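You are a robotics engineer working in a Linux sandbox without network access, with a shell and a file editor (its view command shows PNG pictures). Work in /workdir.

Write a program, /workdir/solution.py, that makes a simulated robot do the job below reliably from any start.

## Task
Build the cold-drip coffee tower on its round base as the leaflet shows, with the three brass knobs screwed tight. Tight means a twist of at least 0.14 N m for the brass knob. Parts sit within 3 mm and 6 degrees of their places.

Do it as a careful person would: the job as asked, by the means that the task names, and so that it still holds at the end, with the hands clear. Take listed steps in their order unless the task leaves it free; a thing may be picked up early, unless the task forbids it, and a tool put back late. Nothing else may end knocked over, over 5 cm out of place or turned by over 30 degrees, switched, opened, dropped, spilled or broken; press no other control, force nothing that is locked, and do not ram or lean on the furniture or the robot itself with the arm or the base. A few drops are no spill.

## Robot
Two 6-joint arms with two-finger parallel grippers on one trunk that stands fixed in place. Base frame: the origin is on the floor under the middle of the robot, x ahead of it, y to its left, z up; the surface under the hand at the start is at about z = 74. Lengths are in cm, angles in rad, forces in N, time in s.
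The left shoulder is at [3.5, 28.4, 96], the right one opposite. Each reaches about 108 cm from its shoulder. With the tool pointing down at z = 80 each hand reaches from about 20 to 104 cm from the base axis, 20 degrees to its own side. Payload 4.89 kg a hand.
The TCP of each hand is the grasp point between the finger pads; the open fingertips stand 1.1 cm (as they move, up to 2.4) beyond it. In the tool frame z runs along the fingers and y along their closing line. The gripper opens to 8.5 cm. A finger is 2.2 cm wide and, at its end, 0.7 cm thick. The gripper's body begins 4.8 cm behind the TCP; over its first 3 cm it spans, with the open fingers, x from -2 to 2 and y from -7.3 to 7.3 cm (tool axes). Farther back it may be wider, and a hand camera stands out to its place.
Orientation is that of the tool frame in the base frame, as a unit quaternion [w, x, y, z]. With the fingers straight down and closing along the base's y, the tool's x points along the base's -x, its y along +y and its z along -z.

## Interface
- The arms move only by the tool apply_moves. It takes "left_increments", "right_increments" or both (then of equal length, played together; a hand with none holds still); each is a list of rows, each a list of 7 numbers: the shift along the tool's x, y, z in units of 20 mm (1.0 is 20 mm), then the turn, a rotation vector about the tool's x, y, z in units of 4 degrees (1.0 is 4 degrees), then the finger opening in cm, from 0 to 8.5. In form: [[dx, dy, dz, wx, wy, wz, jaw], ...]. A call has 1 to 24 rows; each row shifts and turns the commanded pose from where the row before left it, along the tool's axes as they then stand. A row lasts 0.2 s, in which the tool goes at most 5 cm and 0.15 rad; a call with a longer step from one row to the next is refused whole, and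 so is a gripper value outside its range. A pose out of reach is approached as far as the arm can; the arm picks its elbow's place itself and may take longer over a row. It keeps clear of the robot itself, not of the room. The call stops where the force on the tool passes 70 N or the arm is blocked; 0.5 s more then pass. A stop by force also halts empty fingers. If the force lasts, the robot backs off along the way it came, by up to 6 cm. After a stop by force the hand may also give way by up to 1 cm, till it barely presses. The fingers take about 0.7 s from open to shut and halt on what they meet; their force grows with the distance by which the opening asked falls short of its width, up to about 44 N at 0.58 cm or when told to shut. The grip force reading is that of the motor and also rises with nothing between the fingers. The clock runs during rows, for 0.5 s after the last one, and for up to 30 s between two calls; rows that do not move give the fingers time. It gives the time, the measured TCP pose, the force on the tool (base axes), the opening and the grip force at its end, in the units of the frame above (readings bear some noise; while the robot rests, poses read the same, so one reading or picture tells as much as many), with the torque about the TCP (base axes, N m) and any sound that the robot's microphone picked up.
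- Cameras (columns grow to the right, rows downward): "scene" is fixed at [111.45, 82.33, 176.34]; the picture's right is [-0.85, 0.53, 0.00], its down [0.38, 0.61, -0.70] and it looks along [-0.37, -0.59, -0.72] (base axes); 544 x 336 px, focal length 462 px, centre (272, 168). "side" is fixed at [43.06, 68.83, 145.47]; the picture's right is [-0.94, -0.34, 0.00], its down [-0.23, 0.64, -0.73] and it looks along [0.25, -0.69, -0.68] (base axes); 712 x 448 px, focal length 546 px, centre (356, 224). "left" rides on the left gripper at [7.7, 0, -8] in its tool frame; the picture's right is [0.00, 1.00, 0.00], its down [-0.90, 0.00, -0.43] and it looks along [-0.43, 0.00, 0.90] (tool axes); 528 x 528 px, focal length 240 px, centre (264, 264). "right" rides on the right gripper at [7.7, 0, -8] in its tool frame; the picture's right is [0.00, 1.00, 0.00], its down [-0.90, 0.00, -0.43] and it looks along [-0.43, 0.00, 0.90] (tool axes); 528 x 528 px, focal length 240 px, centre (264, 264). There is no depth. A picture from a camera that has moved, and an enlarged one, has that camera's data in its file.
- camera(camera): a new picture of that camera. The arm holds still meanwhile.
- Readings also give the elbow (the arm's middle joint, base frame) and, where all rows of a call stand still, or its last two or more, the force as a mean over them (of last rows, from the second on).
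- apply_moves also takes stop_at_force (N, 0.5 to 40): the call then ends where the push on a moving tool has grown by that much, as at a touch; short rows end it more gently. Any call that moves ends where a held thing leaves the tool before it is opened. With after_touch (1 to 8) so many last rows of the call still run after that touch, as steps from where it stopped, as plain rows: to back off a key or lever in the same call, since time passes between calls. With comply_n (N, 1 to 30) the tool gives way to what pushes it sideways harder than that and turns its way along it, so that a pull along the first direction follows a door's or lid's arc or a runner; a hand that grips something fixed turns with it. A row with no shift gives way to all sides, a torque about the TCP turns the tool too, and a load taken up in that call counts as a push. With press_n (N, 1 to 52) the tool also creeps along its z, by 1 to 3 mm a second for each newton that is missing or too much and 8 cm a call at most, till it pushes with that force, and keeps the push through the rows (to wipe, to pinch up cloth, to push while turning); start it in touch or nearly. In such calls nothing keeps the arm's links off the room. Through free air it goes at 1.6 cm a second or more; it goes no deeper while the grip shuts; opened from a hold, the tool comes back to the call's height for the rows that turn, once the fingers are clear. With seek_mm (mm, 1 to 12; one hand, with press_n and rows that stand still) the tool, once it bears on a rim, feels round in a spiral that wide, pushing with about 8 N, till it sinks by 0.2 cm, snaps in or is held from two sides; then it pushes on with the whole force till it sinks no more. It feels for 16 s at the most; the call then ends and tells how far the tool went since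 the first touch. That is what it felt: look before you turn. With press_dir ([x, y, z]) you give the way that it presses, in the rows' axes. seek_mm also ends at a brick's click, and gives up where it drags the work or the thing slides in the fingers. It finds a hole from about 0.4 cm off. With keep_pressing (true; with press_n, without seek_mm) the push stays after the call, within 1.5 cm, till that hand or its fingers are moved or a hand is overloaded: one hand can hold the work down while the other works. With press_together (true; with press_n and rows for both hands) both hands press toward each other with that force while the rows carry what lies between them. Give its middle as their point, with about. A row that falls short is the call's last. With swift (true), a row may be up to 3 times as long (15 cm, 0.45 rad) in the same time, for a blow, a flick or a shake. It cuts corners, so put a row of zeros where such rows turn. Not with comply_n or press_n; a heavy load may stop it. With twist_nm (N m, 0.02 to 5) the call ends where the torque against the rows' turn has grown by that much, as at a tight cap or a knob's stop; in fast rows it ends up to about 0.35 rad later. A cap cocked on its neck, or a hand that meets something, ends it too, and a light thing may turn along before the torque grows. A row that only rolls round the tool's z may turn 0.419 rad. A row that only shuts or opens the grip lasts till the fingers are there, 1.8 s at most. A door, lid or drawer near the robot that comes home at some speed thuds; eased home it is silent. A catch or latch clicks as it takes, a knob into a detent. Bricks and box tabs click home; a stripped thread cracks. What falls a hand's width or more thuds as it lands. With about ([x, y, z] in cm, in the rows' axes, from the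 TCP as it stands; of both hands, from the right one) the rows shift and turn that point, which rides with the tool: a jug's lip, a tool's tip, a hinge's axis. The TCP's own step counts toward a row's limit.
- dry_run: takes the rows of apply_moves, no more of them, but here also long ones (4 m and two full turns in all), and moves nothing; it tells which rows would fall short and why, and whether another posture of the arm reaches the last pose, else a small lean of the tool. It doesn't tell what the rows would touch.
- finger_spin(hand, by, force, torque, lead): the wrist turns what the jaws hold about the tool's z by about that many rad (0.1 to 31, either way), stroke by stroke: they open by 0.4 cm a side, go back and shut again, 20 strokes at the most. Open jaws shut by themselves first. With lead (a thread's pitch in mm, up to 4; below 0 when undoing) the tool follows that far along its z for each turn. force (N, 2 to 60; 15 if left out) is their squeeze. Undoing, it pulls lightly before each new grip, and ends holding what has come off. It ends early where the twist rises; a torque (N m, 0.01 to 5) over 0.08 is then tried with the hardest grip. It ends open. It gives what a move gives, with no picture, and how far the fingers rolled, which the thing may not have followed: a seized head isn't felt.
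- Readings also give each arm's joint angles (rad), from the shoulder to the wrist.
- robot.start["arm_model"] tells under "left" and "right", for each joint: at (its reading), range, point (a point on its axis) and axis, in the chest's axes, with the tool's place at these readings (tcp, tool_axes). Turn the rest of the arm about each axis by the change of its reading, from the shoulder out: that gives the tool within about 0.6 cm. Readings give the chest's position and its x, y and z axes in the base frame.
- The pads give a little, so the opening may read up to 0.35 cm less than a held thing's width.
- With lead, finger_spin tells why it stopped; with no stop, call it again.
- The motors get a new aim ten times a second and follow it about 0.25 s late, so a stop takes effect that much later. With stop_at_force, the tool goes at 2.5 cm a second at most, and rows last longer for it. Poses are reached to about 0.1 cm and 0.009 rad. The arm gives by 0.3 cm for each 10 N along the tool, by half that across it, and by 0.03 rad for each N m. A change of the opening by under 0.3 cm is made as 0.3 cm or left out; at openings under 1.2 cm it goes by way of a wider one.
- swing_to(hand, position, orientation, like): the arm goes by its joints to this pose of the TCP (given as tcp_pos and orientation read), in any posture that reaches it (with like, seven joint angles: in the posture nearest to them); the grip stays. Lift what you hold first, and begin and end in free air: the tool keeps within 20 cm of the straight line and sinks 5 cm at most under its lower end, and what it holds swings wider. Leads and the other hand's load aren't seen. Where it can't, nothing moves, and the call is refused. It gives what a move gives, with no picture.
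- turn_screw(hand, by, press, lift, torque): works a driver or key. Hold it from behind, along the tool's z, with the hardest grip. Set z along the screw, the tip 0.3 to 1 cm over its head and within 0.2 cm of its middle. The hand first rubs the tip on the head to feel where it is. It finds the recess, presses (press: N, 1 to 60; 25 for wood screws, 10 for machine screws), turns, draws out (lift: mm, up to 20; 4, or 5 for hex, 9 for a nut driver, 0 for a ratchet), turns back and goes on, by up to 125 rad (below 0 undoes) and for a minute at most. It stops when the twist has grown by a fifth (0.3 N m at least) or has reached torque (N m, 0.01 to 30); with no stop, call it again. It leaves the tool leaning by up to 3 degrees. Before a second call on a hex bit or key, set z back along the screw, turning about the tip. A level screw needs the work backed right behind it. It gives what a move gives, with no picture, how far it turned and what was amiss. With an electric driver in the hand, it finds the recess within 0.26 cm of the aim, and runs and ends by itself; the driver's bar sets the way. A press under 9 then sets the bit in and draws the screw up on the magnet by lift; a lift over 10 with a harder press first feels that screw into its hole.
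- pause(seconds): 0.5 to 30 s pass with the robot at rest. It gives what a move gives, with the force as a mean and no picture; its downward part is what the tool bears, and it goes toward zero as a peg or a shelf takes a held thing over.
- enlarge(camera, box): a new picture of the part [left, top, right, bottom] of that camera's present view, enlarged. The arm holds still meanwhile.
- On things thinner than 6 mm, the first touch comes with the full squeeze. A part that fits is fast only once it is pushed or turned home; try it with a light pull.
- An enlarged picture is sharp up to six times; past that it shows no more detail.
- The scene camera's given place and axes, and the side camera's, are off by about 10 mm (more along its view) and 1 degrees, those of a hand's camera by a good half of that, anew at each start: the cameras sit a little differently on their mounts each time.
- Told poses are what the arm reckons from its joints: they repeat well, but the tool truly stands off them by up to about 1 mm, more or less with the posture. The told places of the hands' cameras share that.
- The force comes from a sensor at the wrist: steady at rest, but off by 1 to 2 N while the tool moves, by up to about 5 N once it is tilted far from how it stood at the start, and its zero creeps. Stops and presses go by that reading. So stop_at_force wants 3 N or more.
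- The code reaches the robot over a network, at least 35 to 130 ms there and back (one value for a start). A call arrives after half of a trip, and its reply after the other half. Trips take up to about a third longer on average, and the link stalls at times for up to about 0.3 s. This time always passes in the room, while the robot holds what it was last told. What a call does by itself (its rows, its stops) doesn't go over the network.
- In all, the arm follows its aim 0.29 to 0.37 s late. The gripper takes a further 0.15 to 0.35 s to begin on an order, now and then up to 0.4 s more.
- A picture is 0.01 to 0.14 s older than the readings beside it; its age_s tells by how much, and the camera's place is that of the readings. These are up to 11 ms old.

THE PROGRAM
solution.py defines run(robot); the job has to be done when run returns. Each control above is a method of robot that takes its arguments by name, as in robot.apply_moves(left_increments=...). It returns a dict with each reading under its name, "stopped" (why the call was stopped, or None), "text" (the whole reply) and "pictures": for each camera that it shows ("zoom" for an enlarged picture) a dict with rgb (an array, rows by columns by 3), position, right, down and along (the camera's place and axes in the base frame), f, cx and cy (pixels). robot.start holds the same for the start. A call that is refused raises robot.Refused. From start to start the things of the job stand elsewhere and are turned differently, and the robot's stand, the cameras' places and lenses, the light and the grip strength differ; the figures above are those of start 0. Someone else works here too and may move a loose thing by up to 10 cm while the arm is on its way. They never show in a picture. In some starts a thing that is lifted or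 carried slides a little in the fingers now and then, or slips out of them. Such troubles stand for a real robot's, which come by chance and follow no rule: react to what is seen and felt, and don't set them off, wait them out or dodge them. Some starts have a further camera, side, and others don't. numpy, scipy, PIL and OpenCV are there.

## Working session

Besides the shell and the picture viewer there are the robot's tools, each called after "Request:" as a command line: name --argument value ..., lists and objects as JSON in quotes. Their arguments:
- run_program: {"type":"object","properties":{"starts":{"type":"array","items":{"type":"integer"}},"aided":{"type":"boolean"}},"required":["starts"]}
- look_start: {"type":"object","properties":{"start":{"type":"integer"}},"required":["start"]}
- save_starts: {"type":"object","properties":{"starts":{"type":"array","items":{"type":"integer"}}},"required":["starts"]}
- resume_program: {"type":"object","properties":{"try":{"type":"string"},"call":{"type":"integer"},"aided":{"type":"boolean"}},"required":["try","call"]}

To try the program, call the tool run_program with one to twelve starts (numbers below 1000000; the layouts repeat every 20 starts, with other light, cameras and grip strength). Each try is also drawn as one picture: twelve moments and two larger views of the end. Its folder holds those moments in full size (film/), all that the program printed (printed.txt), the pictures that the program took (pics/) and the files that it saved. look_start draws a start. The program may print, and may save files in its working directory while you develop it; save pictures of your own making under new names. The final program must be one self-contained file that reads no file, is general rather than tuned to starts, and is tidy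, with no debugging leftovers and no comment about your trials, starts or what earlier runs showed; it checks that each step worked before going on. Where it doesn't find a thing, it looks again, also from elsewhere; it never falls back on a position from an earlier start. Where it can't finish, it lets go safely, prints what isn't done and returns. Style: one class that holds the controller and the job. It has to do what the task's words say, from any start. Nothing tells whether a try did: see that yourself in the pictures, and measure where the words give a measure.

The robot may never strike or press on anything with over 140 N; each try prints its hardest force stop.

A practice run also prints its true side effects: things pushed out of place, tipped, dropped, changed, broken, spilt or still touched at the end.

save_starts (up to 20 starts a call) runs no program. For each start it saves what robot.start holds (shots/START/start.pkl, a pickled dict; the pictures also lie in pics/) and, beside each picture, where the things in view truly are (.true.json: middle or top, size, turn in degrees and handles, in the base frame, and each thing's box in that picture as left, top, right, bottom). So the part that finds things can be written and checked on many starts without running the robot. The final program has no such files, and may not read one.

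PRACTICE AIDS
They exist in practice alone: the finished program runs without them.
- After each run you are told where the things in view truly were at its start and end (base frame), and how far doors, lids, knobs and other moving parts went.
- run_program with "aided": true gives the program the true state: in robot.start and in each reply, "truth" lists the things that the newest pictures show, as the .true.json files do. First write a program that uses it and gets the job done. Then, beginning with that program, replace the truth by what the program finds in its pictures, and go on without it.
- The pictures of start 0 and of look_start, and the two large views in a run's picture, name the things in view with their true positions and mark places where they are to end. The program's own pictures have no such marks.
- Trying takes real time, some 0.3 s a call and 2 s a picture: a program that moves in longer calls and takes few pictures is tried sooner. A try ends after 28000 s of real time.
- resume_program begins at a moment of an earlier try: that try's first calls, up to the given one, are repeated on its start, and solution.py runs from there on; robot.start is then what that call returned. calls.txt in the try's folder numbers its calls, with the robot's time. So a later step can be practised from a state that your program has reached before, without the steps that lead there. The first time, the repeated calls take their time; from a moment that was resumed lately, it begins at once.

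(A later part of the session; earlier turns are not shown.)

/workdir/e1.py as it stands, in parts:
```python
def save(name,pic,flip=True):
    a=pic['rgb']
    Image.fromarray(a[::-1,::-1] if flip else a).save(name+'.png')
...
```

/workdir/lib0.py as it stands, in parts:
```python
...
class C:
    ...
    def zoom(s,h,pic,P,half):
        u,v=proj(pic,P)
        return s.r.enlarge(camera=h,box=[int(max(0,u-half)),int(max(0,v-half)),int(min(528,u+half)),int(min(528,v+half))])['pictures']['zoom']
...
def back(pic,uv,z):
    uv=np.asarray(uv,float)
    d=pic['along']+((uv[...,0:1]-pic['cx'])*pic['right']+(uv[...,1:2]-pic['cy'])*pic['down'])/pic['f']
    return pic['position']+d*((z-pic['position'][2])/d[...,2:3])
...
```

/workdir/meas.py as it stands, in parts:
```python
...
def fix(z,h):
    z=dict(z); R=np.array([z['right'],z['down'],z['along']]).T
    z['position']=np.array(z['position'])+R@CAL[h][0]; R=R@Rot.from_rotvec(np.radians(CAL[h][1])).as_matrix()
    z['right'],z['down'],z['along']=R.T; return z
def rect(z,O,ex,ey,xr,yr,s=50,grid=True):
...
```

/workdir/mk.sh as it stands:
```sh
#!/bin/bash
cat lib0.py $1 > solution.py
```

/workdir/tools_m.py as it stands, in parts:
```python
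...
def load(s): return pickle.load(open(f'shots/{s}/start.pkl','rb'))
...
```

Request:
run_program --starts '[21,42,63,84,105,126,147,168,189,210,231,252]' --aided true

```text
start 21: the program ran to its end; ended at 45 s after 34 calls; force stops 0; side effects: none; picture: runs/009_start21/film.png
truly, at the start (base frame, cm): tower base middle [66.4, -1.9, 75.2], turned -103.0 degrees; long post middle [63.7, 31.9, 83.2], turned -102.0 degrees; long post middle [62.4, 26.1, 83.2], turned -102.0 degrees; long post middle [61.2, 20.2, 83.2], turned -102.0 degrees; short post middle [57.8, 33.2, 82.4], turned -102.0 degrees; short post middle [56.6, 27.3, 82.4], turned -102.0 degrees; short post middle [55.3, 21.5, 82.4], turned -102.0 degrees; middle shelf middle [76.2, 26.2, 76.3], turned -105.0 degrees; top shelf middle [75.2, -30.1, 76.0], turned -104.0 degrees; cork coaster middle [83.5, 6.0, 74.6], turned -46.0 degrees; drip carafe middle [51.9, -2.8, 77.6], turned -94.0 degrees; funnel lid middle [45.3, -11.2, 74.9], turned 49.0 degrees; brew cylinder middle [52.3, -24.9, 78.3], turned 99.0 degrees; coffee basket middle [43.0, -23.5, 77.3], turned -117.0 degrees; shower disk middle [62.3, -40.9, 74.8], turned 44.0 degrees; water flask middle [47.6, -33.0, 79.0], turned 163.0 degrees
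truly, at the end (base frame, cm): tower base middle [66.4, -1.9, 75.2], turned -103.0 degrees; long post middle [63.7, 31.9, 83.2], turned -102.0 degrees; long post middle [62.4, 26.1, 83.2], turned -102.0 degrees; long post middle [61.2, 20.2, 83.2], turned -102.0 degrees; short post middle [57.8, 33.2, 82.4], turned -102.0 degrees; short post middle [56.6, 27.3, 82.4], turned -102.0 degrees; short post middle [55.3, 21.5, 82.4], turned -102.0 degrees; middle shelf middle [76.2, 26.2, 76.3], turned -105.0 degrees; top shelf middle [75.2, -30.1, 76.0], turned -104.0 degrees; cork coaster middle [83.5, 6.0, 74.6], turned -46.0 degrees; drip carafe middle [51.9, -2.8, 77.6], turned -94.0 degrees; funnel lid middle [45.3, -11.2, 74.9], turned 49.0 degrees; brew cylinder middle [52.3, -24.9, 78.3], turned 99.0 degrees; coffee basket middle [43.0, -23.5, 77.3], turned -117.0 degrees; shower disk middle [62.3, -40.9, 74.8], turned 44.0 degrees; water flask middle [47.6, -33.0, 79.0], turned 163.0 degrees
right 0 62 (array([-0.1, -0.2, -0.1]), array([-0., -2.,  7.])) None

start 42: the program ran to its end; ended at 47 s after 34 calls; force stops 0; side effects: none; picture: runs/009_start42/film.png
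truly, at the start (base frame, cm): tower base middle [67.5, 10.7, 75.2], turned -81.0 degrees; long post middle [59.3, 38.9, 83.2], turned -78.0 degrees; long post middle [60.5, 33.0, 83.2], turned -78.0 degrees; long post middle [61.8, 27.2, 83.2], turned -78.0 degrees; short post middle [53.4, 37.7, 82.4], turned -78.0 degrees; short post middle [54.7, 31.8, 82.4], turned -78.0 degrees; short post middle [55.9, 25.9, 82.4], turned -78.0 degrees; middle shelf middle [77.5, 42.7, 75.8], turned -86.0 degrees; top shelf middle [90.6, -18.7, 76.1], turned -53.0 degrees; cork coaster middle [85.3, -0.9, 74.6], turned 132.0 degrees; drip carafe middle [54.3, 0.7, 77.6], turned 6.0 degrees; funnel lid middle [54.8, -7.7, 74.9], turned -138.0 degrees; brew cylinder middle [70.9, -6.7, 78.3], turned 9.0 degrees; coffee basket middle [58.2, -36.4, 77.3], turned -127.0 degrees; shower disk middle [62.1, -15.8, 74.8], turned 26.0 degrees; water flask middle [67.8, -34.3, 79.0], turned -39.0 degrees
truly, at the end (base frame, cm): tower base middle [67.5, 10.7, 75.2], turned -81.0 degrees; long post middle [59.3, 38.9, 83.2], turned -78.0 degrees; long post middle [60.5, 33.0, 83.2], turned -78.0 degrees; long post middle [61.8, 27.2, 83.2], turned -78.0 degrees; short post middle [53.4, 37.7, 82.4], turned -78.0 degrees; short post middle [54.7, 31.8, 82.4], turned -78.0 degrees; short post middle [55.9, 25.9, 82.4], turned -78.0 degrees; middle shelf middle [77.5, 42.7, 75.8], turned -86.0 degrees; top shelf middle [90.6, -18.7, 76.1], turned -53.0 degrees; cork coaster middle [85.3, -0.9, 74.6], turned 132.0 degrees; drip carafe middle [54.3, 0.7, 77.6], turned 6.0 degrees; funnel lid middle [54.8, -7.7, 74.9], turned -138.0 degrees; brew cylinder middle [70.9, -6.7, 78.3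], turned 9.0 degrees; coffee basket middle [58.2, -36.4, 77.3], turned -127.0 degrees; shower disk middle [62.1, -15.8, 74.8], turned 26.0 degrees; water flask middle [67.8, -34.3, 79.0], turned -39.0 degrees
left 0 62 (array([ 0.1, -0.3, -0.4]), array([ 6., -3.,  5.])) None

start 63: the program ran to its end; ended at 44 s after 34 calls; force stops 0; side effects: none; picture: runs/009_start63/film.png
truly, at the start (base frame, cm): tower base middle [72.3, -2.2, 75.2], turned -75.0 degrees; long post middle [61.4, 26.9, 83.2], turned -80.0 degrees; long post middle [62.4, 21.0, 83.2], turned -80.0 degrees; long post middle [63.5, 15.1, 83.2], turned -80.0 degrees; short post middle [55.5, 25.9, 82.4], turned -80.0 degrees; short post middle [56.5, 20.0, 82.4], turned -80.0 degrees; short post middle [57.6, 14.1, 82.4], turned -80.0 degrees; middle shelf middle [79.5, 31.2, 75.9], turned -180.0 degrees; top shelf middle [86.1, -22.7, 76.3], turned 115.0 degrees; cork coaster middle [91.6, 7.6, 74.6], turned -132.0 degrees; drip carafe middle [70.4, -20.1, 77.6], turned -67.0 degrees; funnel lid middle [71.5, -36.1, 74.9], turned -136.0 degrees; brew cylinder middle [61.8, -23.8, 78.3], turned -128.0 degrees; coffee basket middle [61.3, -37.8, 77.3], turned -162.0 degrees; shower disk middle [80.9, -50.7, 74.8], turned -22.0 degrees; water flask middle [89.1, -41.0, 79.0], turned 49.0 degrees
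truly, at the end (base frame, cm): tower base middle [72.3, -2.2, 75.2], turned -75.0 degrees; long post middle [61.4, 26.9, 83.2], turned -80.0 degrees; long post middle [62.4, 21.0, 83.2], turned -80.0 degrees; long post middle [63.5, 15.1, 83.2], turned -80.0 degrees; short post middle [55.5, 25.9, 82.4], turned -80.0 degrees; short post middle [56.5, 20.0, 82.4], turned -80.0 degrees; short post middle [57.6, 14.1, 82.4], turned -80.0 degrees; middle shelf middle [79.5, 31.2, 75.9], turned -180.0 degrees; top shelf middle [86.1, -22.7, 76.3], turned 115.0 degrees; cork coaster middle [91.6, 7.6, 74.6], turned -132.0 degrees; drip carafe middle [70.4, -20.1, 77.6], turned -67.0 degrees; funnel lid middle [71.5, -36.1, 74.9], turned -136.0 degrees; brew cylinder middle [61.8, -23.8, 78.3], turned -128.0 degrees; coffee basket middle [61.3, -37.8, 77.3], turned -162.0 degrees; shower disk middle [80.9, -50.7, 74.8], turned -22.0 degrees; water flask middle [89.1, -41.0, 79.0], turned 49.0 degrees

start 84: the program ran to its end; ended at 45 s after 34 calls; force stops 0; side effects: none; picture: runs/009_start84/film.png
truly, at the start (base frame, cm): tower base middle [71.9, 17.1, 75.2], turned -76.0 degrees; long post middle [56.8, 45.6, 83.2], turned -76.0 degrees; long post middle [58.2, 39.7, 83.2], turned -76.0 degrees; long post middle [59.7, 33.9, 83.2], turned -76.0 degrees; short post middle [51.0, 44.1, 82.4], turned -76.0 degrees; short post middle [52.4, 38.3, 82.4], turned -76.0 degrees; short post middle [53.8, 32.5, 82.4], turned -76.0 degrees; middle shelf middle [75.0, 51.0, 75.8], turned -14.0 degrees; top shelf middle [88.5, -5.9, 76.3], turned -99.0 degrees; cork coaster middle [69.4, 32.3, 74.6], turned -79.0 degrees; drip carafe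 middle [62.3, -3.3, 77.6], turned -90.0 degrees; funnel lid middle [59.2, 7.0, 74.9], turned -97.0 degrees; brew cylinder middle [82.0, -34.6, 78.3], turned -115.0 degrees; coffee basket middle [60.1, -11.9, 77.3], turned -76.0 degrees; shower disk middle [80.5, -25.5, 74.8], turned -62.0 degrees; water flask middle [66.6, -18.1, 79.0], turned 173.0 degrees
truly, at the end (base frame, cm): tower base middle [71.9, 17.1, 75.2], turned -76.0 degrees; long post middle [56.8, 45.6, 83.2], turned -76.0 degrees; long post middle [58.2, 39.7, 83.2], turned -76.0 degrees; long post middle [59.7, 33.9, 83.2], turned -76.0 degrees; short post middle [51.0, 44.1, 82.4], turned -76.0 degrees; short post middle [52.4, 38.3, 82.4], turned -76.0 degrees; short post middle [53.8, 32.5, 82.4], turned -76.0 degrees; middle shelf middle [75.0, 51.0, 75.8], turned -14.0 degrees; top shelf middle [88.5, -5.9, 76.3], turned -99.0 degrees; cork coaster middle [69.4, 32.3, 74.6], turned -79.0 degrees; drip carafe middle [62.3, -3.3, 77.6], turned -90.0 degrees; funnel lid middle [59.2, 7.0, 74.9], turned -97.0 degrees; brew cylinder middle [82.0, -34.6, 78.3], turned -115.0 degrees; coffee basket middle [60.1, -11.9, 77.3], turned -76.0 degrees; shower disk middle [80.5, -25.5, 74.8], turned -62.0 degrees; water flask middle [66.6, -18.1, 79.0], turned 173.0 degrees
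right -75 64 (array([-0.6, -0.1, -0.7]), array([-0., -2.,  6.])) None

start 105: the program ran to its end; ended at 45 s after 34 calls; force stops 0; side effects: none; picture: runs/009_start105/film.png
truly, at the start (base frame, cm): tower base middle [58.2, -3.7, 75.2], turned -104.0 degrees; long post middle [53.7, 28.7, 83.2], turned -88.0 degrees; long post middle [53.9, 22.7, 83.2], turned -88.0 degrees; long post middle [54.2, 16.7, 83.2], turned -88.0 degrees; short post middle [47.7, 28.5, 82.4], turned -88.0 degrees; short post middle [47.9, 22.5, 82.4], turned -88.0 degrees; short post middle [48.2, 16.5, 82.4], turned -88.0 degrees; middle shelf middle [75.7, 20.5, 76.2], turned 118.0 degrees; top shelf middle [77.5, -26.4, 75.9], turned -97.0 degrees; cork coaster middle [81.5, -5.5, 74.6], turned 53.0 degrees; drip carafe middle [64.5, -41.9, 77.6], turned -119.0 degrees; funnel lid middle [49.1, -18.9, 74.9], turned -109.0 degrees; brew cylinder middle [55.1, -27.8, 78.3], turned 6.0 degrees; coffee basket middle [45.7, -36.2, 77.3], turned -106.0 degrees; shower disk middle [59.7, -56.9, 74.8], turned 96.0 degrees; water flask middle [54.4, -45.0, 79.0], turned -128.0 degrees
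truly, at the end (base frame, cm): tower base middle [58.2, -3.7, 75.2], turned -104.0 degrees; long post middle [53.7, 28.7, 83.2], turned -88.0 degrees; long post middle [53.9, 22.7, 83.2], turned -88.0 degrees; long post middle [54.2, 16.7, 83.2], turned -88.0 degrees; short post middle [47.7, 28.5, 82.4], turned -88.0 degrees; short post middle [47.9, 22.5, 82.4], turned -88.0 degrees; short post middle [48.2, 16.5, 82.4], turned -88.0 degrees; middle shelf middle [75.7, 20.5, 76.2], turned 118.0 degrees; top shelf middle [77.5, -26.4, 75.9], turned -97.0 degrees; cork coaster middle [81.5, -5.5, 74.6], turned 53.0 degrees; drip carafe middle [64.5, -41.9, 77.6], turned -119.0 degrees; funnel lid middle [49.1, -18.9, 74.9], turned -109.0 degrees; brew cylinder middle [55.1, -27.8, 78.3], turned 6.0 degrees; coffee basket middle [45.7, -36.2, 77.3], turned -106.0 degrees; shower disk middle [59.7, -56.9, 74.8], turned 96.0 degrees; water flask middle [54.4, -45.0, 79.0], turned -128.0 degrees

start 126: the program ran to its end; ended at 46 s after 34 calls; force stops 0; side effects: none; picture: runs/009_start126/film.png
truly, at the start (base frame, cm): tower base middle [68.2, -17.4, 75.2], turned -105.0 degrees; long post middle [65.9, 14.6, 83.2], turned -93.0 degrees; long post middle [65.6, 8.6, 83.2], turned -93.0 degrees; long post middle [65.3, 2.6, 83.2], turned -93.0 degrees; short post middle [59.9, 14.9, 82.4], turned -93.0 degrees; short post middle [59.6, 8.9, 82.4], turned -93.0 degrees; short post middle [59.3, 2.9, 82.4], turned -93.0 degrees; middle shelf middle [88.7, 5.3, 76.3], turned -126.0 degrees; top shelf middle [76.2, -45.6, 75.8], turned 136.0 degrees; cork coaster middle [85.2, -16.5, 74.6], turned 133.0 degrees; drip carafe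 middle [57.2, -32.9, 77.6], turned -102.0 degrees; funnel lid middle [48.8, -31.2, 74.9], turned -120.0 degrees; brew cylinder middle [56.1, -43.3, 78.3], turned -102.0 degrees; coffee basket middle [65.0, -63.3, 77.3], turned 168.0 degrees; shower disk middle [48.9, -40.8, 74.8], turned 76.0 degrees; water flask middle [58.1, -53.2, 79.0], turned -102.0 degrees
truly, at the end (base frame, cm): tower base middle [68.2, -17.4, 75.2], turned -105.0 degrees; long post middle [65.9, 14.6, 83.2], turned -93.0 degrees; long post middle [65.6, 8.6, 83.2], turned -93.0 degrees; long post middle [65.3, 2.6, 83.2], turned -93.0 degrees; short post middle [59.9, 14.9, 82.4], turned -93.0 degrees; short post middle [59.6, 8.9, 82.4], turned -93.0 degrees; short post middle [59.3, 2.9, 82.4], turned -93.0 degrees; middle shelf middle [88.7, 5.3, 76.3], turned -126.0 degrees; top shelf middle [76.2, -45.6, 75.8], turned 136.0 degrees; cork coaster middle [85.2, -16.5, 74.6], turned 133.0 degrees; drip carafe middle [57.2, -32.9, 77.6], turned -102.0 degrees; funnel lid middle [48.8, -31.2, 74.9], turned -120.0 degrees; brew cylinder middle [56.1, -43.3, 78.3], turned -102.0 degrees; coffee basket middle [65.0, -63.3, 77.3], turned 168.0 degrees; shower disk middle [48.9, -40.8, 74.8], turned 76.0 degrees; water flask middle [58.1, -53.2, 79.0], turned -102.0 degrees
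left 75 64 (array([ 0.7,  0.8, -1.3]), array([0., 5., 4.])) None

start 147: the program ran to its end; ended at 47 s after 34 calls; force stops 0; side effects: none; picture: runs/009_start147/film.png
truly, at the start (base frame, cm): tower base middle [74.4, 3.6, 75.2], turned -96.0 degrees; long post middle [63.8, 31.2, 83.2], turned -99.0 degrees; long post middle [62.8, 25.3, 83.2], turned -99.0 degrees; long post middle [61.9, 19.4, 83.2], turned -99.0 degrees; short post middle [57.9, 32.2, 82.4], turned -99.0 degrees; short post middle [56.9, 26.3, 82.4], turned -99.0 degrees; short post middle [55.9, 20.4, 82.4], turned -99.0 degrees; middle shelf middle [87.5, 27.0, 76.3], turned -44.0 degrees; top shelf middle [80.7, -36.8, 75.6], turned 152.0 degrees; cork coaster middle [94.4, 19.1, 74.6], turned 152.0 degrees; drip carafe middle [54.0, -22.7, 77.6], turned -168.0 degrees; funnel lid middle [56.7, -12.0, 74.9], turned 66.0 degrees; brew cylinder middle [56.8, -2.8, 78.3], turned -24.0 degrees; coffee basket middle [55.8, -31.9, 77.3], turned 14.0 degrees; shower disk middle [63.2, -40.5, 74.8], turned 48.0 degrees; water flask middle [64.0, -23.2, 79.0], turned -8.0 degrees
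truly, at the end (base frame, cm): tower base middle [74.4, 3.6, 75.2], turned -96.0 degrees; long post middle [63.8, 31.2, 83.2], turned -99.0 degrees; long post middle [62.8, 25.3, 83.2], turned -99.0 degrees; long post middle [61.9, 19.4, 83.2], turned -99.0 degrees; short post middle [57.9, 32.2, 82.4], turned -99.0 degrees; short post middle [56.9, 26.3, 82.4], turned -99.0 degrees; short post middle [55.9, 20.4, 82.4], turned -99.0 degrees; middle shelf middle [87.5, 27.0, 76.3], turned -44.0 degrees; top shelf middle [80.7, -36.8, 75.6], turned 152.0 degrees; cork coaster middle [94.4, 19.1, 74.6], turned 152.0 degrees; drip carafe middle [54.0, -22.7, 77.6], turned -168.0 degrees; funnel lid middle [56.7, -12.0, 74.9], turned 66.0 degrees; brew cylinder middle [56.8, -2.8, 78.3], turned -24.0 degrees; coffee basket middle [55.8, -31.9, 77.3], turned 14.0 degrees; shower disk middle [63.2, -40.5, 74.8], turned 48.0 degrees; water flask middle [64.0, -23.2, 79.0], turned -8.0 degrees
right 0 62 (array([-0. ,  0.1,  0.3]), array([ 6., -1.,  2.])) None
left 0 45 (array([ 0.2, -0.1,  0.1]), array([-7., -1., -1.])) None
left 0 62 (array([-0.2,  0. ,  0.1]), array([-3., -1.,  6.])) None

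start 168: the program ran to its end; ended at 46 s after 34 calls; force stops 0; side effects: none; picture: runs/009_start168/film.png
truly, at the start (base frame, cm): tower base middle [76.6, -5.2, 75.2], turned -94.0 degrees; long post middle [70.9, 31.8, 83.2], turned -72.0 degrees; long post middle [72.8, 26.1, 83.2], turned -72.0 degrees; long post middle [74.6, 20.4, 83.2], turned -72.0 degrees; short post middle [65.2, 29.9, 82.4], turned -72.0 degrees; short post middle [67.1, 24.2, 82.4], turned -72.0 degrees; short post middle [68.9, 18.5, 82.4], turned -72.0 degrees; middle shelf middle [90.8, 15.6, 76.1], turned 48.0 degrees; top shelf middle [78.5, -34.2, 76.1], turned -63.0 degrees; cork coaster middle [88.3, 10.2, 74.6], turned -175.0 degrees; drip carafe middle [63.1, -18.6, 77.6], turned -102.0 degrees; funnel lid middle [51.9, -37.4, 74.9], turned 133.0 degrees; brew cylinder middle [61.8, -26.6, 78.3], turned -14.0 degrees; coffee basket middle [53.6, -17.2, 77.3], turned -165.0 degrees; shower disk middle [59.5, -51.4, 74.8], turned 139.0 degrees; water flask middle [60.7, -37.6, 79.0], turned 179.0 degrees
truly, at the end (base frame, cm): tower base middle [76.6, -5.2, 75.2], turned -94.0 degrees; long post middle [70.9, 31.8, 83.2], turned -72.0 degrees; long post middle [72.8, 26.1, 83.2], turned -72.0 degrees; long post middle [74.6, 20.4, 83.2], turned -72.0 degrees; short post middle [65.2, 29.9, 82.4], turned -72.0 degrees; short post middle [67.1, 24.2, 82.4], turned -72.0 degrees; short post middle [68.9, 18.5, 82.4], turned -72.0 degrees; middle shelf middle [90.8, 15.6, 76.1], turned 48.0 degrees; top shelf middle [78.5, -34.2, 76.1], turned -63.0 degrees; cork coaster middle [88.3, 10.2, 74.6], turned -175.0 degrees; drip carafe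 middle [63.1, -18.6, 77.6], turned -102.0 degrees; funnel lid middle [51.9, -37.4, 74.9], turned 133.0 degrees; brew cylinder middle [61.8, -26.6, 78.3], turned -14.0 degrees; coffee basket middle [53.6, -17.2, 77.3], turned -165.0 degrees; shower disk middle [59.5, -51.4, 74.8], turned 139.0 degrees; water flask middle [60.7, -37.6, 79.0], turned 179.0 degrees
right 0 76 (array([0.6, 0.2, 0.1]), array([ 6., -1., -0.])) None

start 189: the program ran to its end; ended at 46 s after 34 calls; force stops 0; side effects: none; picture: runs/009_start189/film.png
truly, at the start (base frame, cm): tower base middle [68.4, 7.6, 75.2], turned -92.0 degrees; long post middle [63.3, 37.6, 83.2], turned -93.0 degrees; long post middle [62.9, 31.6, 83.2], turned -93.0 degrees; long post middle [62.6, 25.6, 83.2], turned -93.0 degrees; short post middle [57.3, 38.0, 82.4], turned -93.0 degrees; short post middle [56.9, 32.0, 82.4], turned -93.0 degrees; short post middle [56.6, 26.0, 82.4], turned -93.0 degrees; middle shelf middle [76.6, 43.4, 74.7], turned -91.0 degrees; top shelf middle [85.7, -20.9, 76.3], turned 81.0 degrees; cork coaster middle [87.2, -6.9, 74.6], turned 0.0 degrees; drip carafe middle [67.8, -8.1, 77.6], turned -83.0 degrees; funnel lid middle [53.6, -15.0, 74.9], turned -127.0 degrees; brew cylinder middle [57.6, -45.4, 78.3], turned 9.0 degrees; coffee basket middle [66.1, -40.1, 77.3], turned -18.0 degrees; shower disk middle [51.1, -26.3, 74.8], turned 172.0 degrees; water flask middle [59.4, -25.9, 79.0], turned -28.0 degrees
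truly, at the end (base frame, cm): tower base middle [68.4, 7.6, 75.2], turned -92.0 degrees; long post middle [63.3, 37.6, 83.2], turned -93.0 degrees; long post middle [62.9, 31.6, 83.2], turned -93.0 degrees; long post middle [62.6, 25.6, 83.2], turned -93.0 degrees; short post middle [57.3, 38.0, 82.4], turned -93.0 degrees; short post middle [56.9, 32.0, 82.4], turned -93.0 degrees; short post middle [56.6, 26.0, 82.4], turned -93.0 degrees; middle shelf middle [76.6, 43.4, 74.7], turned -91.0 degrees; top shelf middle [85.7, -20.9, 76.3], turned 81.0 degrees; cork coaster middle [87.2, -6.9, 74.6], turned 0.0 degrees; drip carafe middle [67.8, -8.1, 77.6], turned -83.0 degrees; funnel lid middle [53.6, -15.0, 74.9], turned -127.0 degrees; brew cylinder middle [57.6, -45.4, 78.3], turned 9.0 degrees; coffee basket middle [66.1, -40.1, 77.3], turned -18.0 degrees; shower disk middle [51.1, -26.3, 74.8], turned 172.0 degrees; water flask middle [59.4, -25.9, 79.0], turned -28.0 degrees
right 0 45 (array([-0.4, -0.4, -0.1]), array([-4., -4.,  6.])) None
left 0 62 (array([ 0.2, -0. , -0.5]), array([ 1., -6.,  5.])) None

start 210: the program ran to its end; ended at 46 s after 34 calls; force stops 0; side effects: none; picture: runs/009_start210/film.png
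truly, at the start (base frame, cm): tower base middle [61.1, -7.7, 75.2], turned -80.0 degrees; long post middle [56.2, 23.8, 83.2], turned -99.0 degrees; long post middle [55.3, 17.9, 83.2], turned -99.0 degrees; long post middle [54.4, 11.9, 83.2], turned -99.0 degrees; short post middle [50.3, 24.7, 82.4], turned -99.0 degrees; short post middle [49.4, 18.8, 82.4], turned -99.0 degrees; short post middle [48.5, 12.8, 82.4], turned -99.0 degrees; middle shelf middle [74.7, 13.6, 75.9], turned -168.0 degrees; top shelf middle [80.3, -27.1, 76.3], turned -72.0 degrees; cork coaster middle [82.7, -7.4, 74.6], turned -153.0 degrees; drip carafe middle [57.6, -25.4, 77.6], turned -81.0 degrees; funnel lid middle [48.9, -24.0, 74.9], turned 99.0 degrees; brew cylinder middle [66.7, -33.7, 78.3], turned -82.0 degrees; coffee basket middle [74.6, -44.0, 77.3], turned 110.0 degrees; shower disk middle [49.9, -43.5, 74.8], turned -155.0 degrees; water flask middle [61.6, -62.9, 79.0], turned 36.0 degrees
truly, at the end (base frame, cm): tower base middle [61.1, -7.7, 75.2], turned -80.0 degrees; long post middle [56.2, 23.8, 83.2], turned -99.0 degrees; long post middle [55.3, 17.9, 83.2], turned -99.0 degrees; long post middle [54.4, 11.9, 83.2], turned -99.0 degrees; short post middle [50.3, 24.7, 82.4], turned -99.0 degrees; short post middle [49.4, 18.8, 82.4], turned -99.0 degrees; short post middle [48.5, 12.8, 82.4], turned -99.0 degrees; middle shelf middle [74.7, 13.6, 75.9], turned -168.0 degrees; top shelf middle [80.3, -27.1, 76.3], turned -72.0 degrees; cork coaster middle [82.7, -7.4, 74.6], turned -153.0 degrees; drip carafe middle [57.6, -25.4, 77.6], turned -81.0 degrees; funnel lid middle [48.9, -24.0, 74.9], turned 99.0 degrees; brew cylinder middle [66.7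, -33.7, 78.3], turned -82.0 degrees; coffee basket middle [74.6, -44.0, 77.3], turned 110.0 degrees; shower disk middle [49.9, -43.5, 74.8], turned -155.0 degrees; water flask middle [61.6, -62.9, 79.0], turned 36.0 degrees
left 0 45 (array([ 0.2,  0. , -0.3]), array([1., 0., 6.])) None

start 231: the program ran to its end; ended at 48 s after 34 calls; force stops 0; side effects: none; picture: runs/009_start231/film.png
truly, at the start (base frame, cm): tower base middle [68.8, -0.2, 75.2], turned 94.0 degrees; long post middle [54.0, 27.5, 83.2], turned -83.0 degrees; long post middle [54.6, 21.6, 83.2], turned -83.0 degrees; long post middle [55.3, 15.6, 83.2], turned -83.0 degrees; short post middle [48.0, 26.8, 82.4], turned -83.0 degrees; short post middle [48.7, 20.9, 82.4], turned -83.0 degrees; short post middle [49.4, 14.9, 82.4], turned -83.0 degrees; middle shelf middle [76.2, 30.5, 76.0], turned -90.0 degrees; top shelf middle [87.0, -27.9, 75.9], turned 163.0 degrees; cork coaster middle [85.9, 17.3, 74.6], turned 109.0 degrees; drip carafe middle [71.2, -14.0, 77.6], turned -175.0 degrees; funnel lid middle [51.0, -20.4, 74.9], turned 166.0 degrees; brew cylinder middle [72.7, -51.8, 78.3], turned -71.0 degrees; coffee basket middle [55.3, -10.3, 77.3], turned -43.0 degrees; shower disk middle [63.4, -45.3, 74.8], turned 51.0 degrees; water flask middle [61.7, -30.3, 79.0], turned 79.0 degrees
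truly, at the end (base frame, cm): tower base middle [68.8, -0.2, 75.2], turned 94.0 degrees; long post middle [54.0, 27.5, 83.2], turned -83.0 degrees; long post middle [54.6, 21.6, 83.2], turned -83.0 degrees; long post middle [55.3, 15.6, 83.2], turned -83.0 degrees; short post middle [48.0, 26.8, 82.4], turned -83.0 degrees; short post middle [48.7, 20.9, 82.4], turned -83.0 degrees; short post middle [49.4, 14.9, 82.4], turned -83.0 degrees; middle shelf middle [76.2, 30.5, 76.0], turned -90.0 degrees; top shelf middle [87.0, -27.9, 75.9], turned 163.0 degrees; cork coaster middle [85.9, 17.3, 74.6], turned 109.0 degrees; drip carafe middle [71.2, -14.0, 77.6], turned -175.0 degrees; funnel lid middle [51.0, -20.4, 74.9], turned 166.0 degrees; brew cylinder middle [72.7, -51.8, 78.3], turned -71.0 degrees; coffee basket middle [55.3, -10.3, 77.3], turned -43.0 degrees; shower disk middle [63.4, -45.3, 74.8], turned 51.0 degrees; water flask middle [61.7, -30.3, 79.0], turned 79.0 degrees
right 75 64 (array([0.2, 0.3, 0. ]), array([1., 0., 6.])) None

start 252: the program ran to its end; ended at 47 s after 34 calls; force stops 0; side effects: none; picture: runs/009_start252/film.png
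truly, at the start (base frame, cm): tower base middle [68.5, -3.8, 75.2], turned -93.0 degrees; long post middle [59.8, 31.3, 83.2], turned -98.0 degrees; long post middle [59.0, 25.3, 83.2], turned -98.0 degrees; long post middle [58.2, 19.4, 83.2], turned -98.0 degrees; short post middle [53.9, 32.1, 82.4], turned -98.0 degrees; short post middle [53.1, 26.1, 82.4], turned -98.0 degrees; short post middle [52.2, 20.2, 82.4], turned -98.0 degrees; middle shelf middle [81.7, 16.1, 76.1], turned -2.0 degrees; top shelf middle [73.5, -28.3, 76.3], turned -31.0 degrees; cork coaster middle [85.5, -2.3, 74.6], turned -16.0 degrees; drip carafe middle [84.8, -11.6, 77.6], turned 168.0 degrees; funnel lid middle [50.7, -14.8, 74.9], turned 91.0 degrees; brew cylinder middle [56.4, -25.2, 78.3], turned 171.0 degrees; coffee basket middle [60.7, -43.1, 77.3], turned 35.0 degrees; shower disk middle [52.5, -35.0, 74.8], turned -101.0 degrees; water flask middle [69.2, -47.3, 79.0], turned -22.0 degrees
truly, at the end (base frame, cm): tower base middle [68.5, -3.8, 75.2], turned -93.0 degrees; long post middle [59.8, 31.3, 83.2], turned -98.0 degrees; long post middle [59.0, 25.3, 83.2], turned -98.0 degrees; long post middle [58.2, 19.4, 83.2], turned -98.0 degrees; short post middle [53.9, 32.1, 82.4], turned -98.0 degrees; short post middle [53.1, 26.1, 82.4], turned -98.0 degrees; short post middle [52.2, 20.2, 82.4], turned -98.0 degrees; middle shelf middle [81.7, 16.1, 76.1], turned -2.0 degrees; top shelf middle [73.5, -28.3, 76.3], turned -31.0 degrees; cork coaster middle [85.5, -2.3, 74.6], turned -16.0 degrees; drip carafe middle [84.8, -11.6, 77.6], turned 168.0 degrees; funnel lid middle [50.7, -14.8, 74.9], turned 91.0 degrees; brew cylinder middle [56.4, -25.2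, 78.3], turned 171.0 degrees; coffee basket middle [60.7, -43.1, 77.3], turned 35.0 degrees; shower disk middle [52.5, -35.0, 74.8], turned -101.0 degrees; water flask middle [69.2, -47.3, 79.0], turned -22.0 degrees
left -75 64 (array([-0.5, -0.1, -0.8]), array([ 4.,  6., -4.])) None
left 0 62 (array([-0.3, -0.4,  0. ]), array([ 6., -5., -0.])) None
```

```bash
cd /workdir
cat > t_v.py <<'E'
import pickle,glob,numpy as np,cv2
from PIL import Image
ims=[]
for f in sorted(glob.glob('runs/009_*/sv.pkl'))[:12]:
    T,sv,cal=pickle.load(open(f,'rb'))
    for k in (1,2): ims.append(cv2.resize(sv[k][2]['rgb'][::-1,::-1],(300,300),interpolation=cv2.INTER_AREA))
Image.fromarray(np.vstack([np.hstack(ims[i:i+6]) for i in range(0,24,6)])).save('v/a.png')
E
python3 t_v.py
```

```text
(no output)
```

View /workdir/v/a.png

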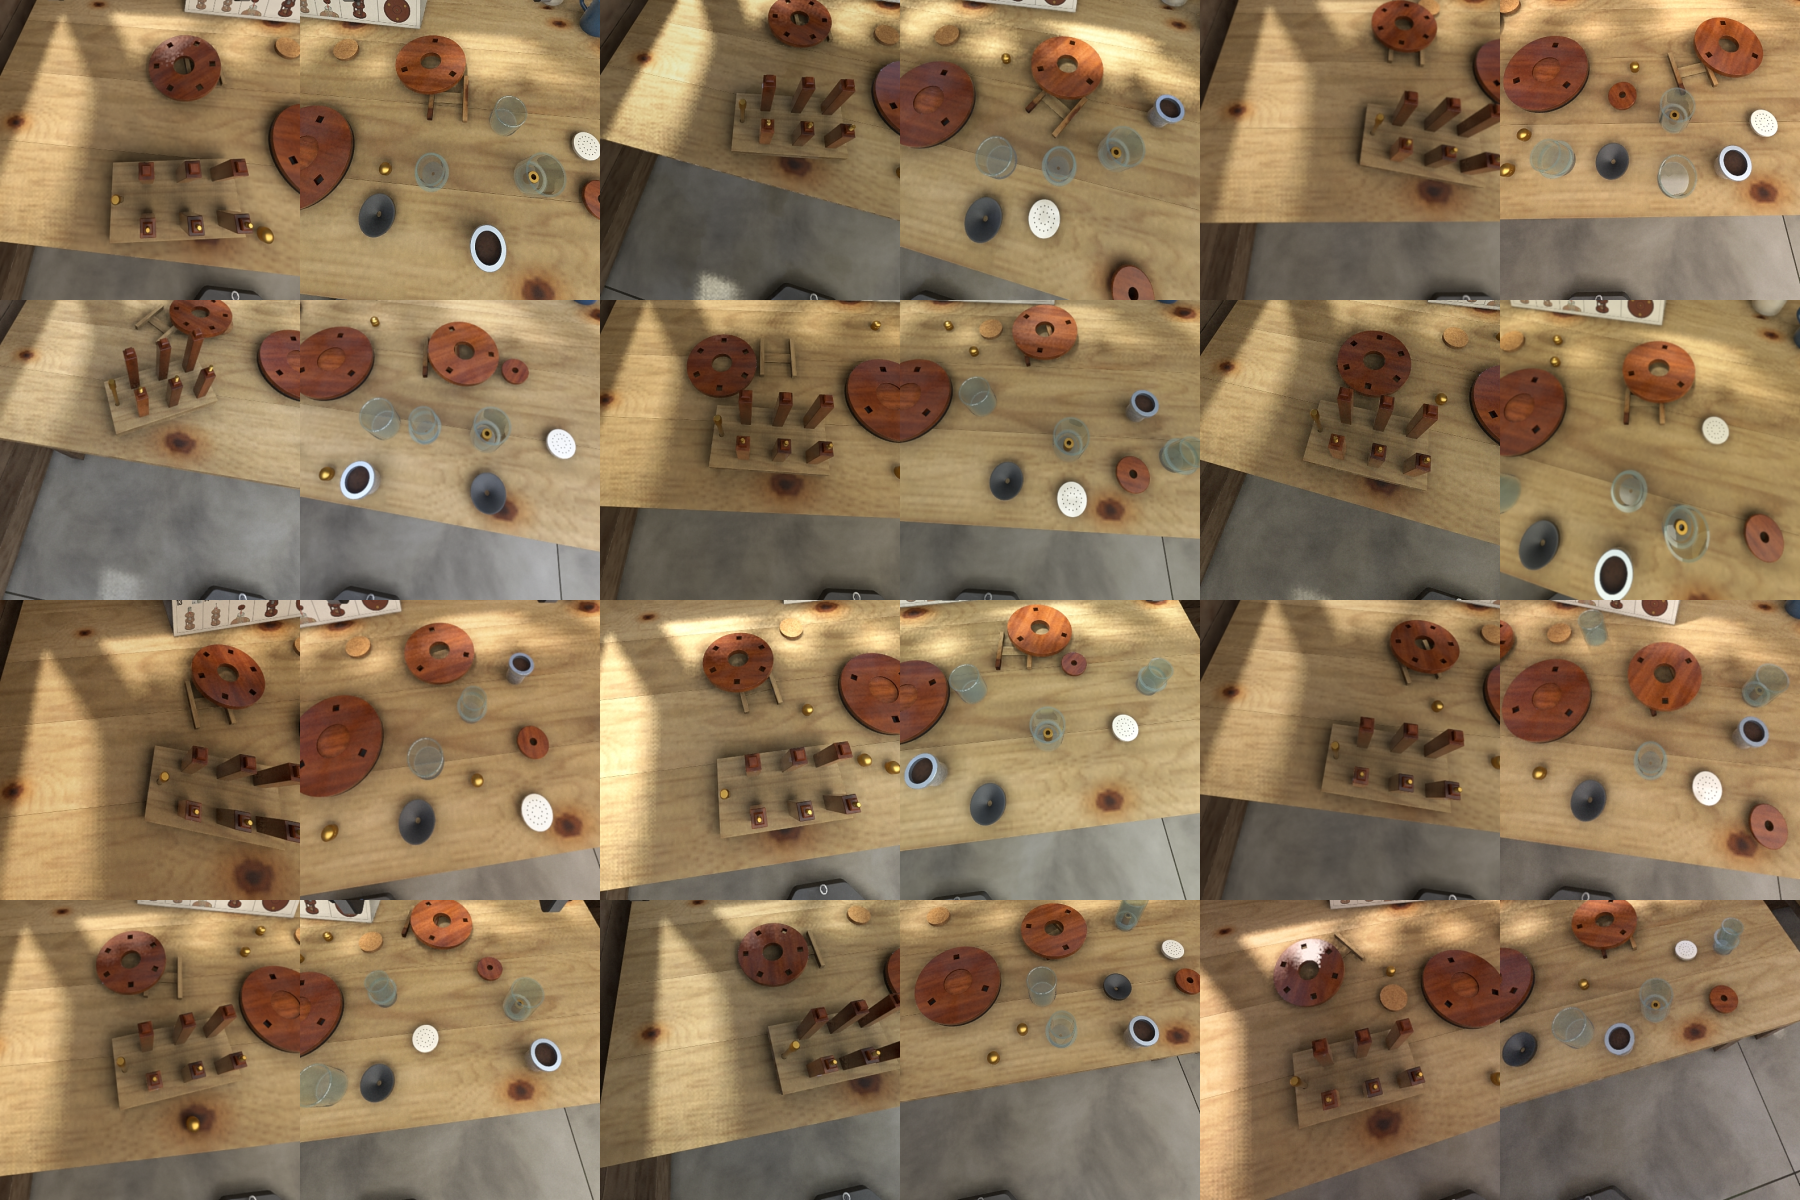

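```bash
cd /workdir; cat > t_m2.py <<'E'
from meas import *
import json,glob
D=pickle.load(open('runs/005_start0/calib.pkl','rb'))
def zz(name):
    a=np.array(Image.open(f'runs/004_start0/{name}.png'))[::-1,::-1]
    for f in glob.glob('runs/004_start0/pics/*zoom.png'):
        if np.array_equal(np.array(Image.open(f))[...,:3],a):
            z={k:np.array(v) for k,v in json.load(open(f[:-3]+'json')).items()}; z['rgb']=a.copy(); return z
z=fix(D[15][3],'right')
a=rect(z,np.array([72.4,-3.4,76.4]),[0,-1,0],[1,0,0],(-9.2,2),(-9.2,9.2),48)
z=fix(zz('top'),'right')
b=rect(z,np.array([84.6,-24,76.6]),[0,-1,0],[1,0,0],(-8.5,8.5),(-9.2,9.2),48)
z=fix(zz('knob'),'right'); K=back(z,np.array([528-(1252-960)*1.1,528-(1200-960)*1.1]),74); print(K)
d=K-z['position']; d[2]=0; d/=np.linalg.norm(d); ex=np.cross(d,[0,0,1]); up=np.cross(ex,(K-z['position'])/np.linalg.norm(K-z['position']))
c=rect(z,K,ex,up,(-1.6,1.6),(-1.4,3),100); print('elev',np.degrees(np.arccos(up[2])))
z=fix(zz('rack2'),'left'); K=np.array([64,32.7,80]); d=K-z['position']; d[2]=0; d/=np.linalg.norm(d); ex=np.cross(d,[0,0,1])
e=rect(z,K,ex,[0,0,1],(-1.6,1.6),(4,8.44),100)
r=np.vstack([c,e]); H=a.shape[0]; r=cv2.resize(r,(r.shape[1],H))
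Image.fromarray(np.hstack([a,b,r])).save('v/a.png')
E
python3 t_m2.py
```

```text
[ 58.88312748 -11.12363234  74.        ]
elev 44.75001911683336
```

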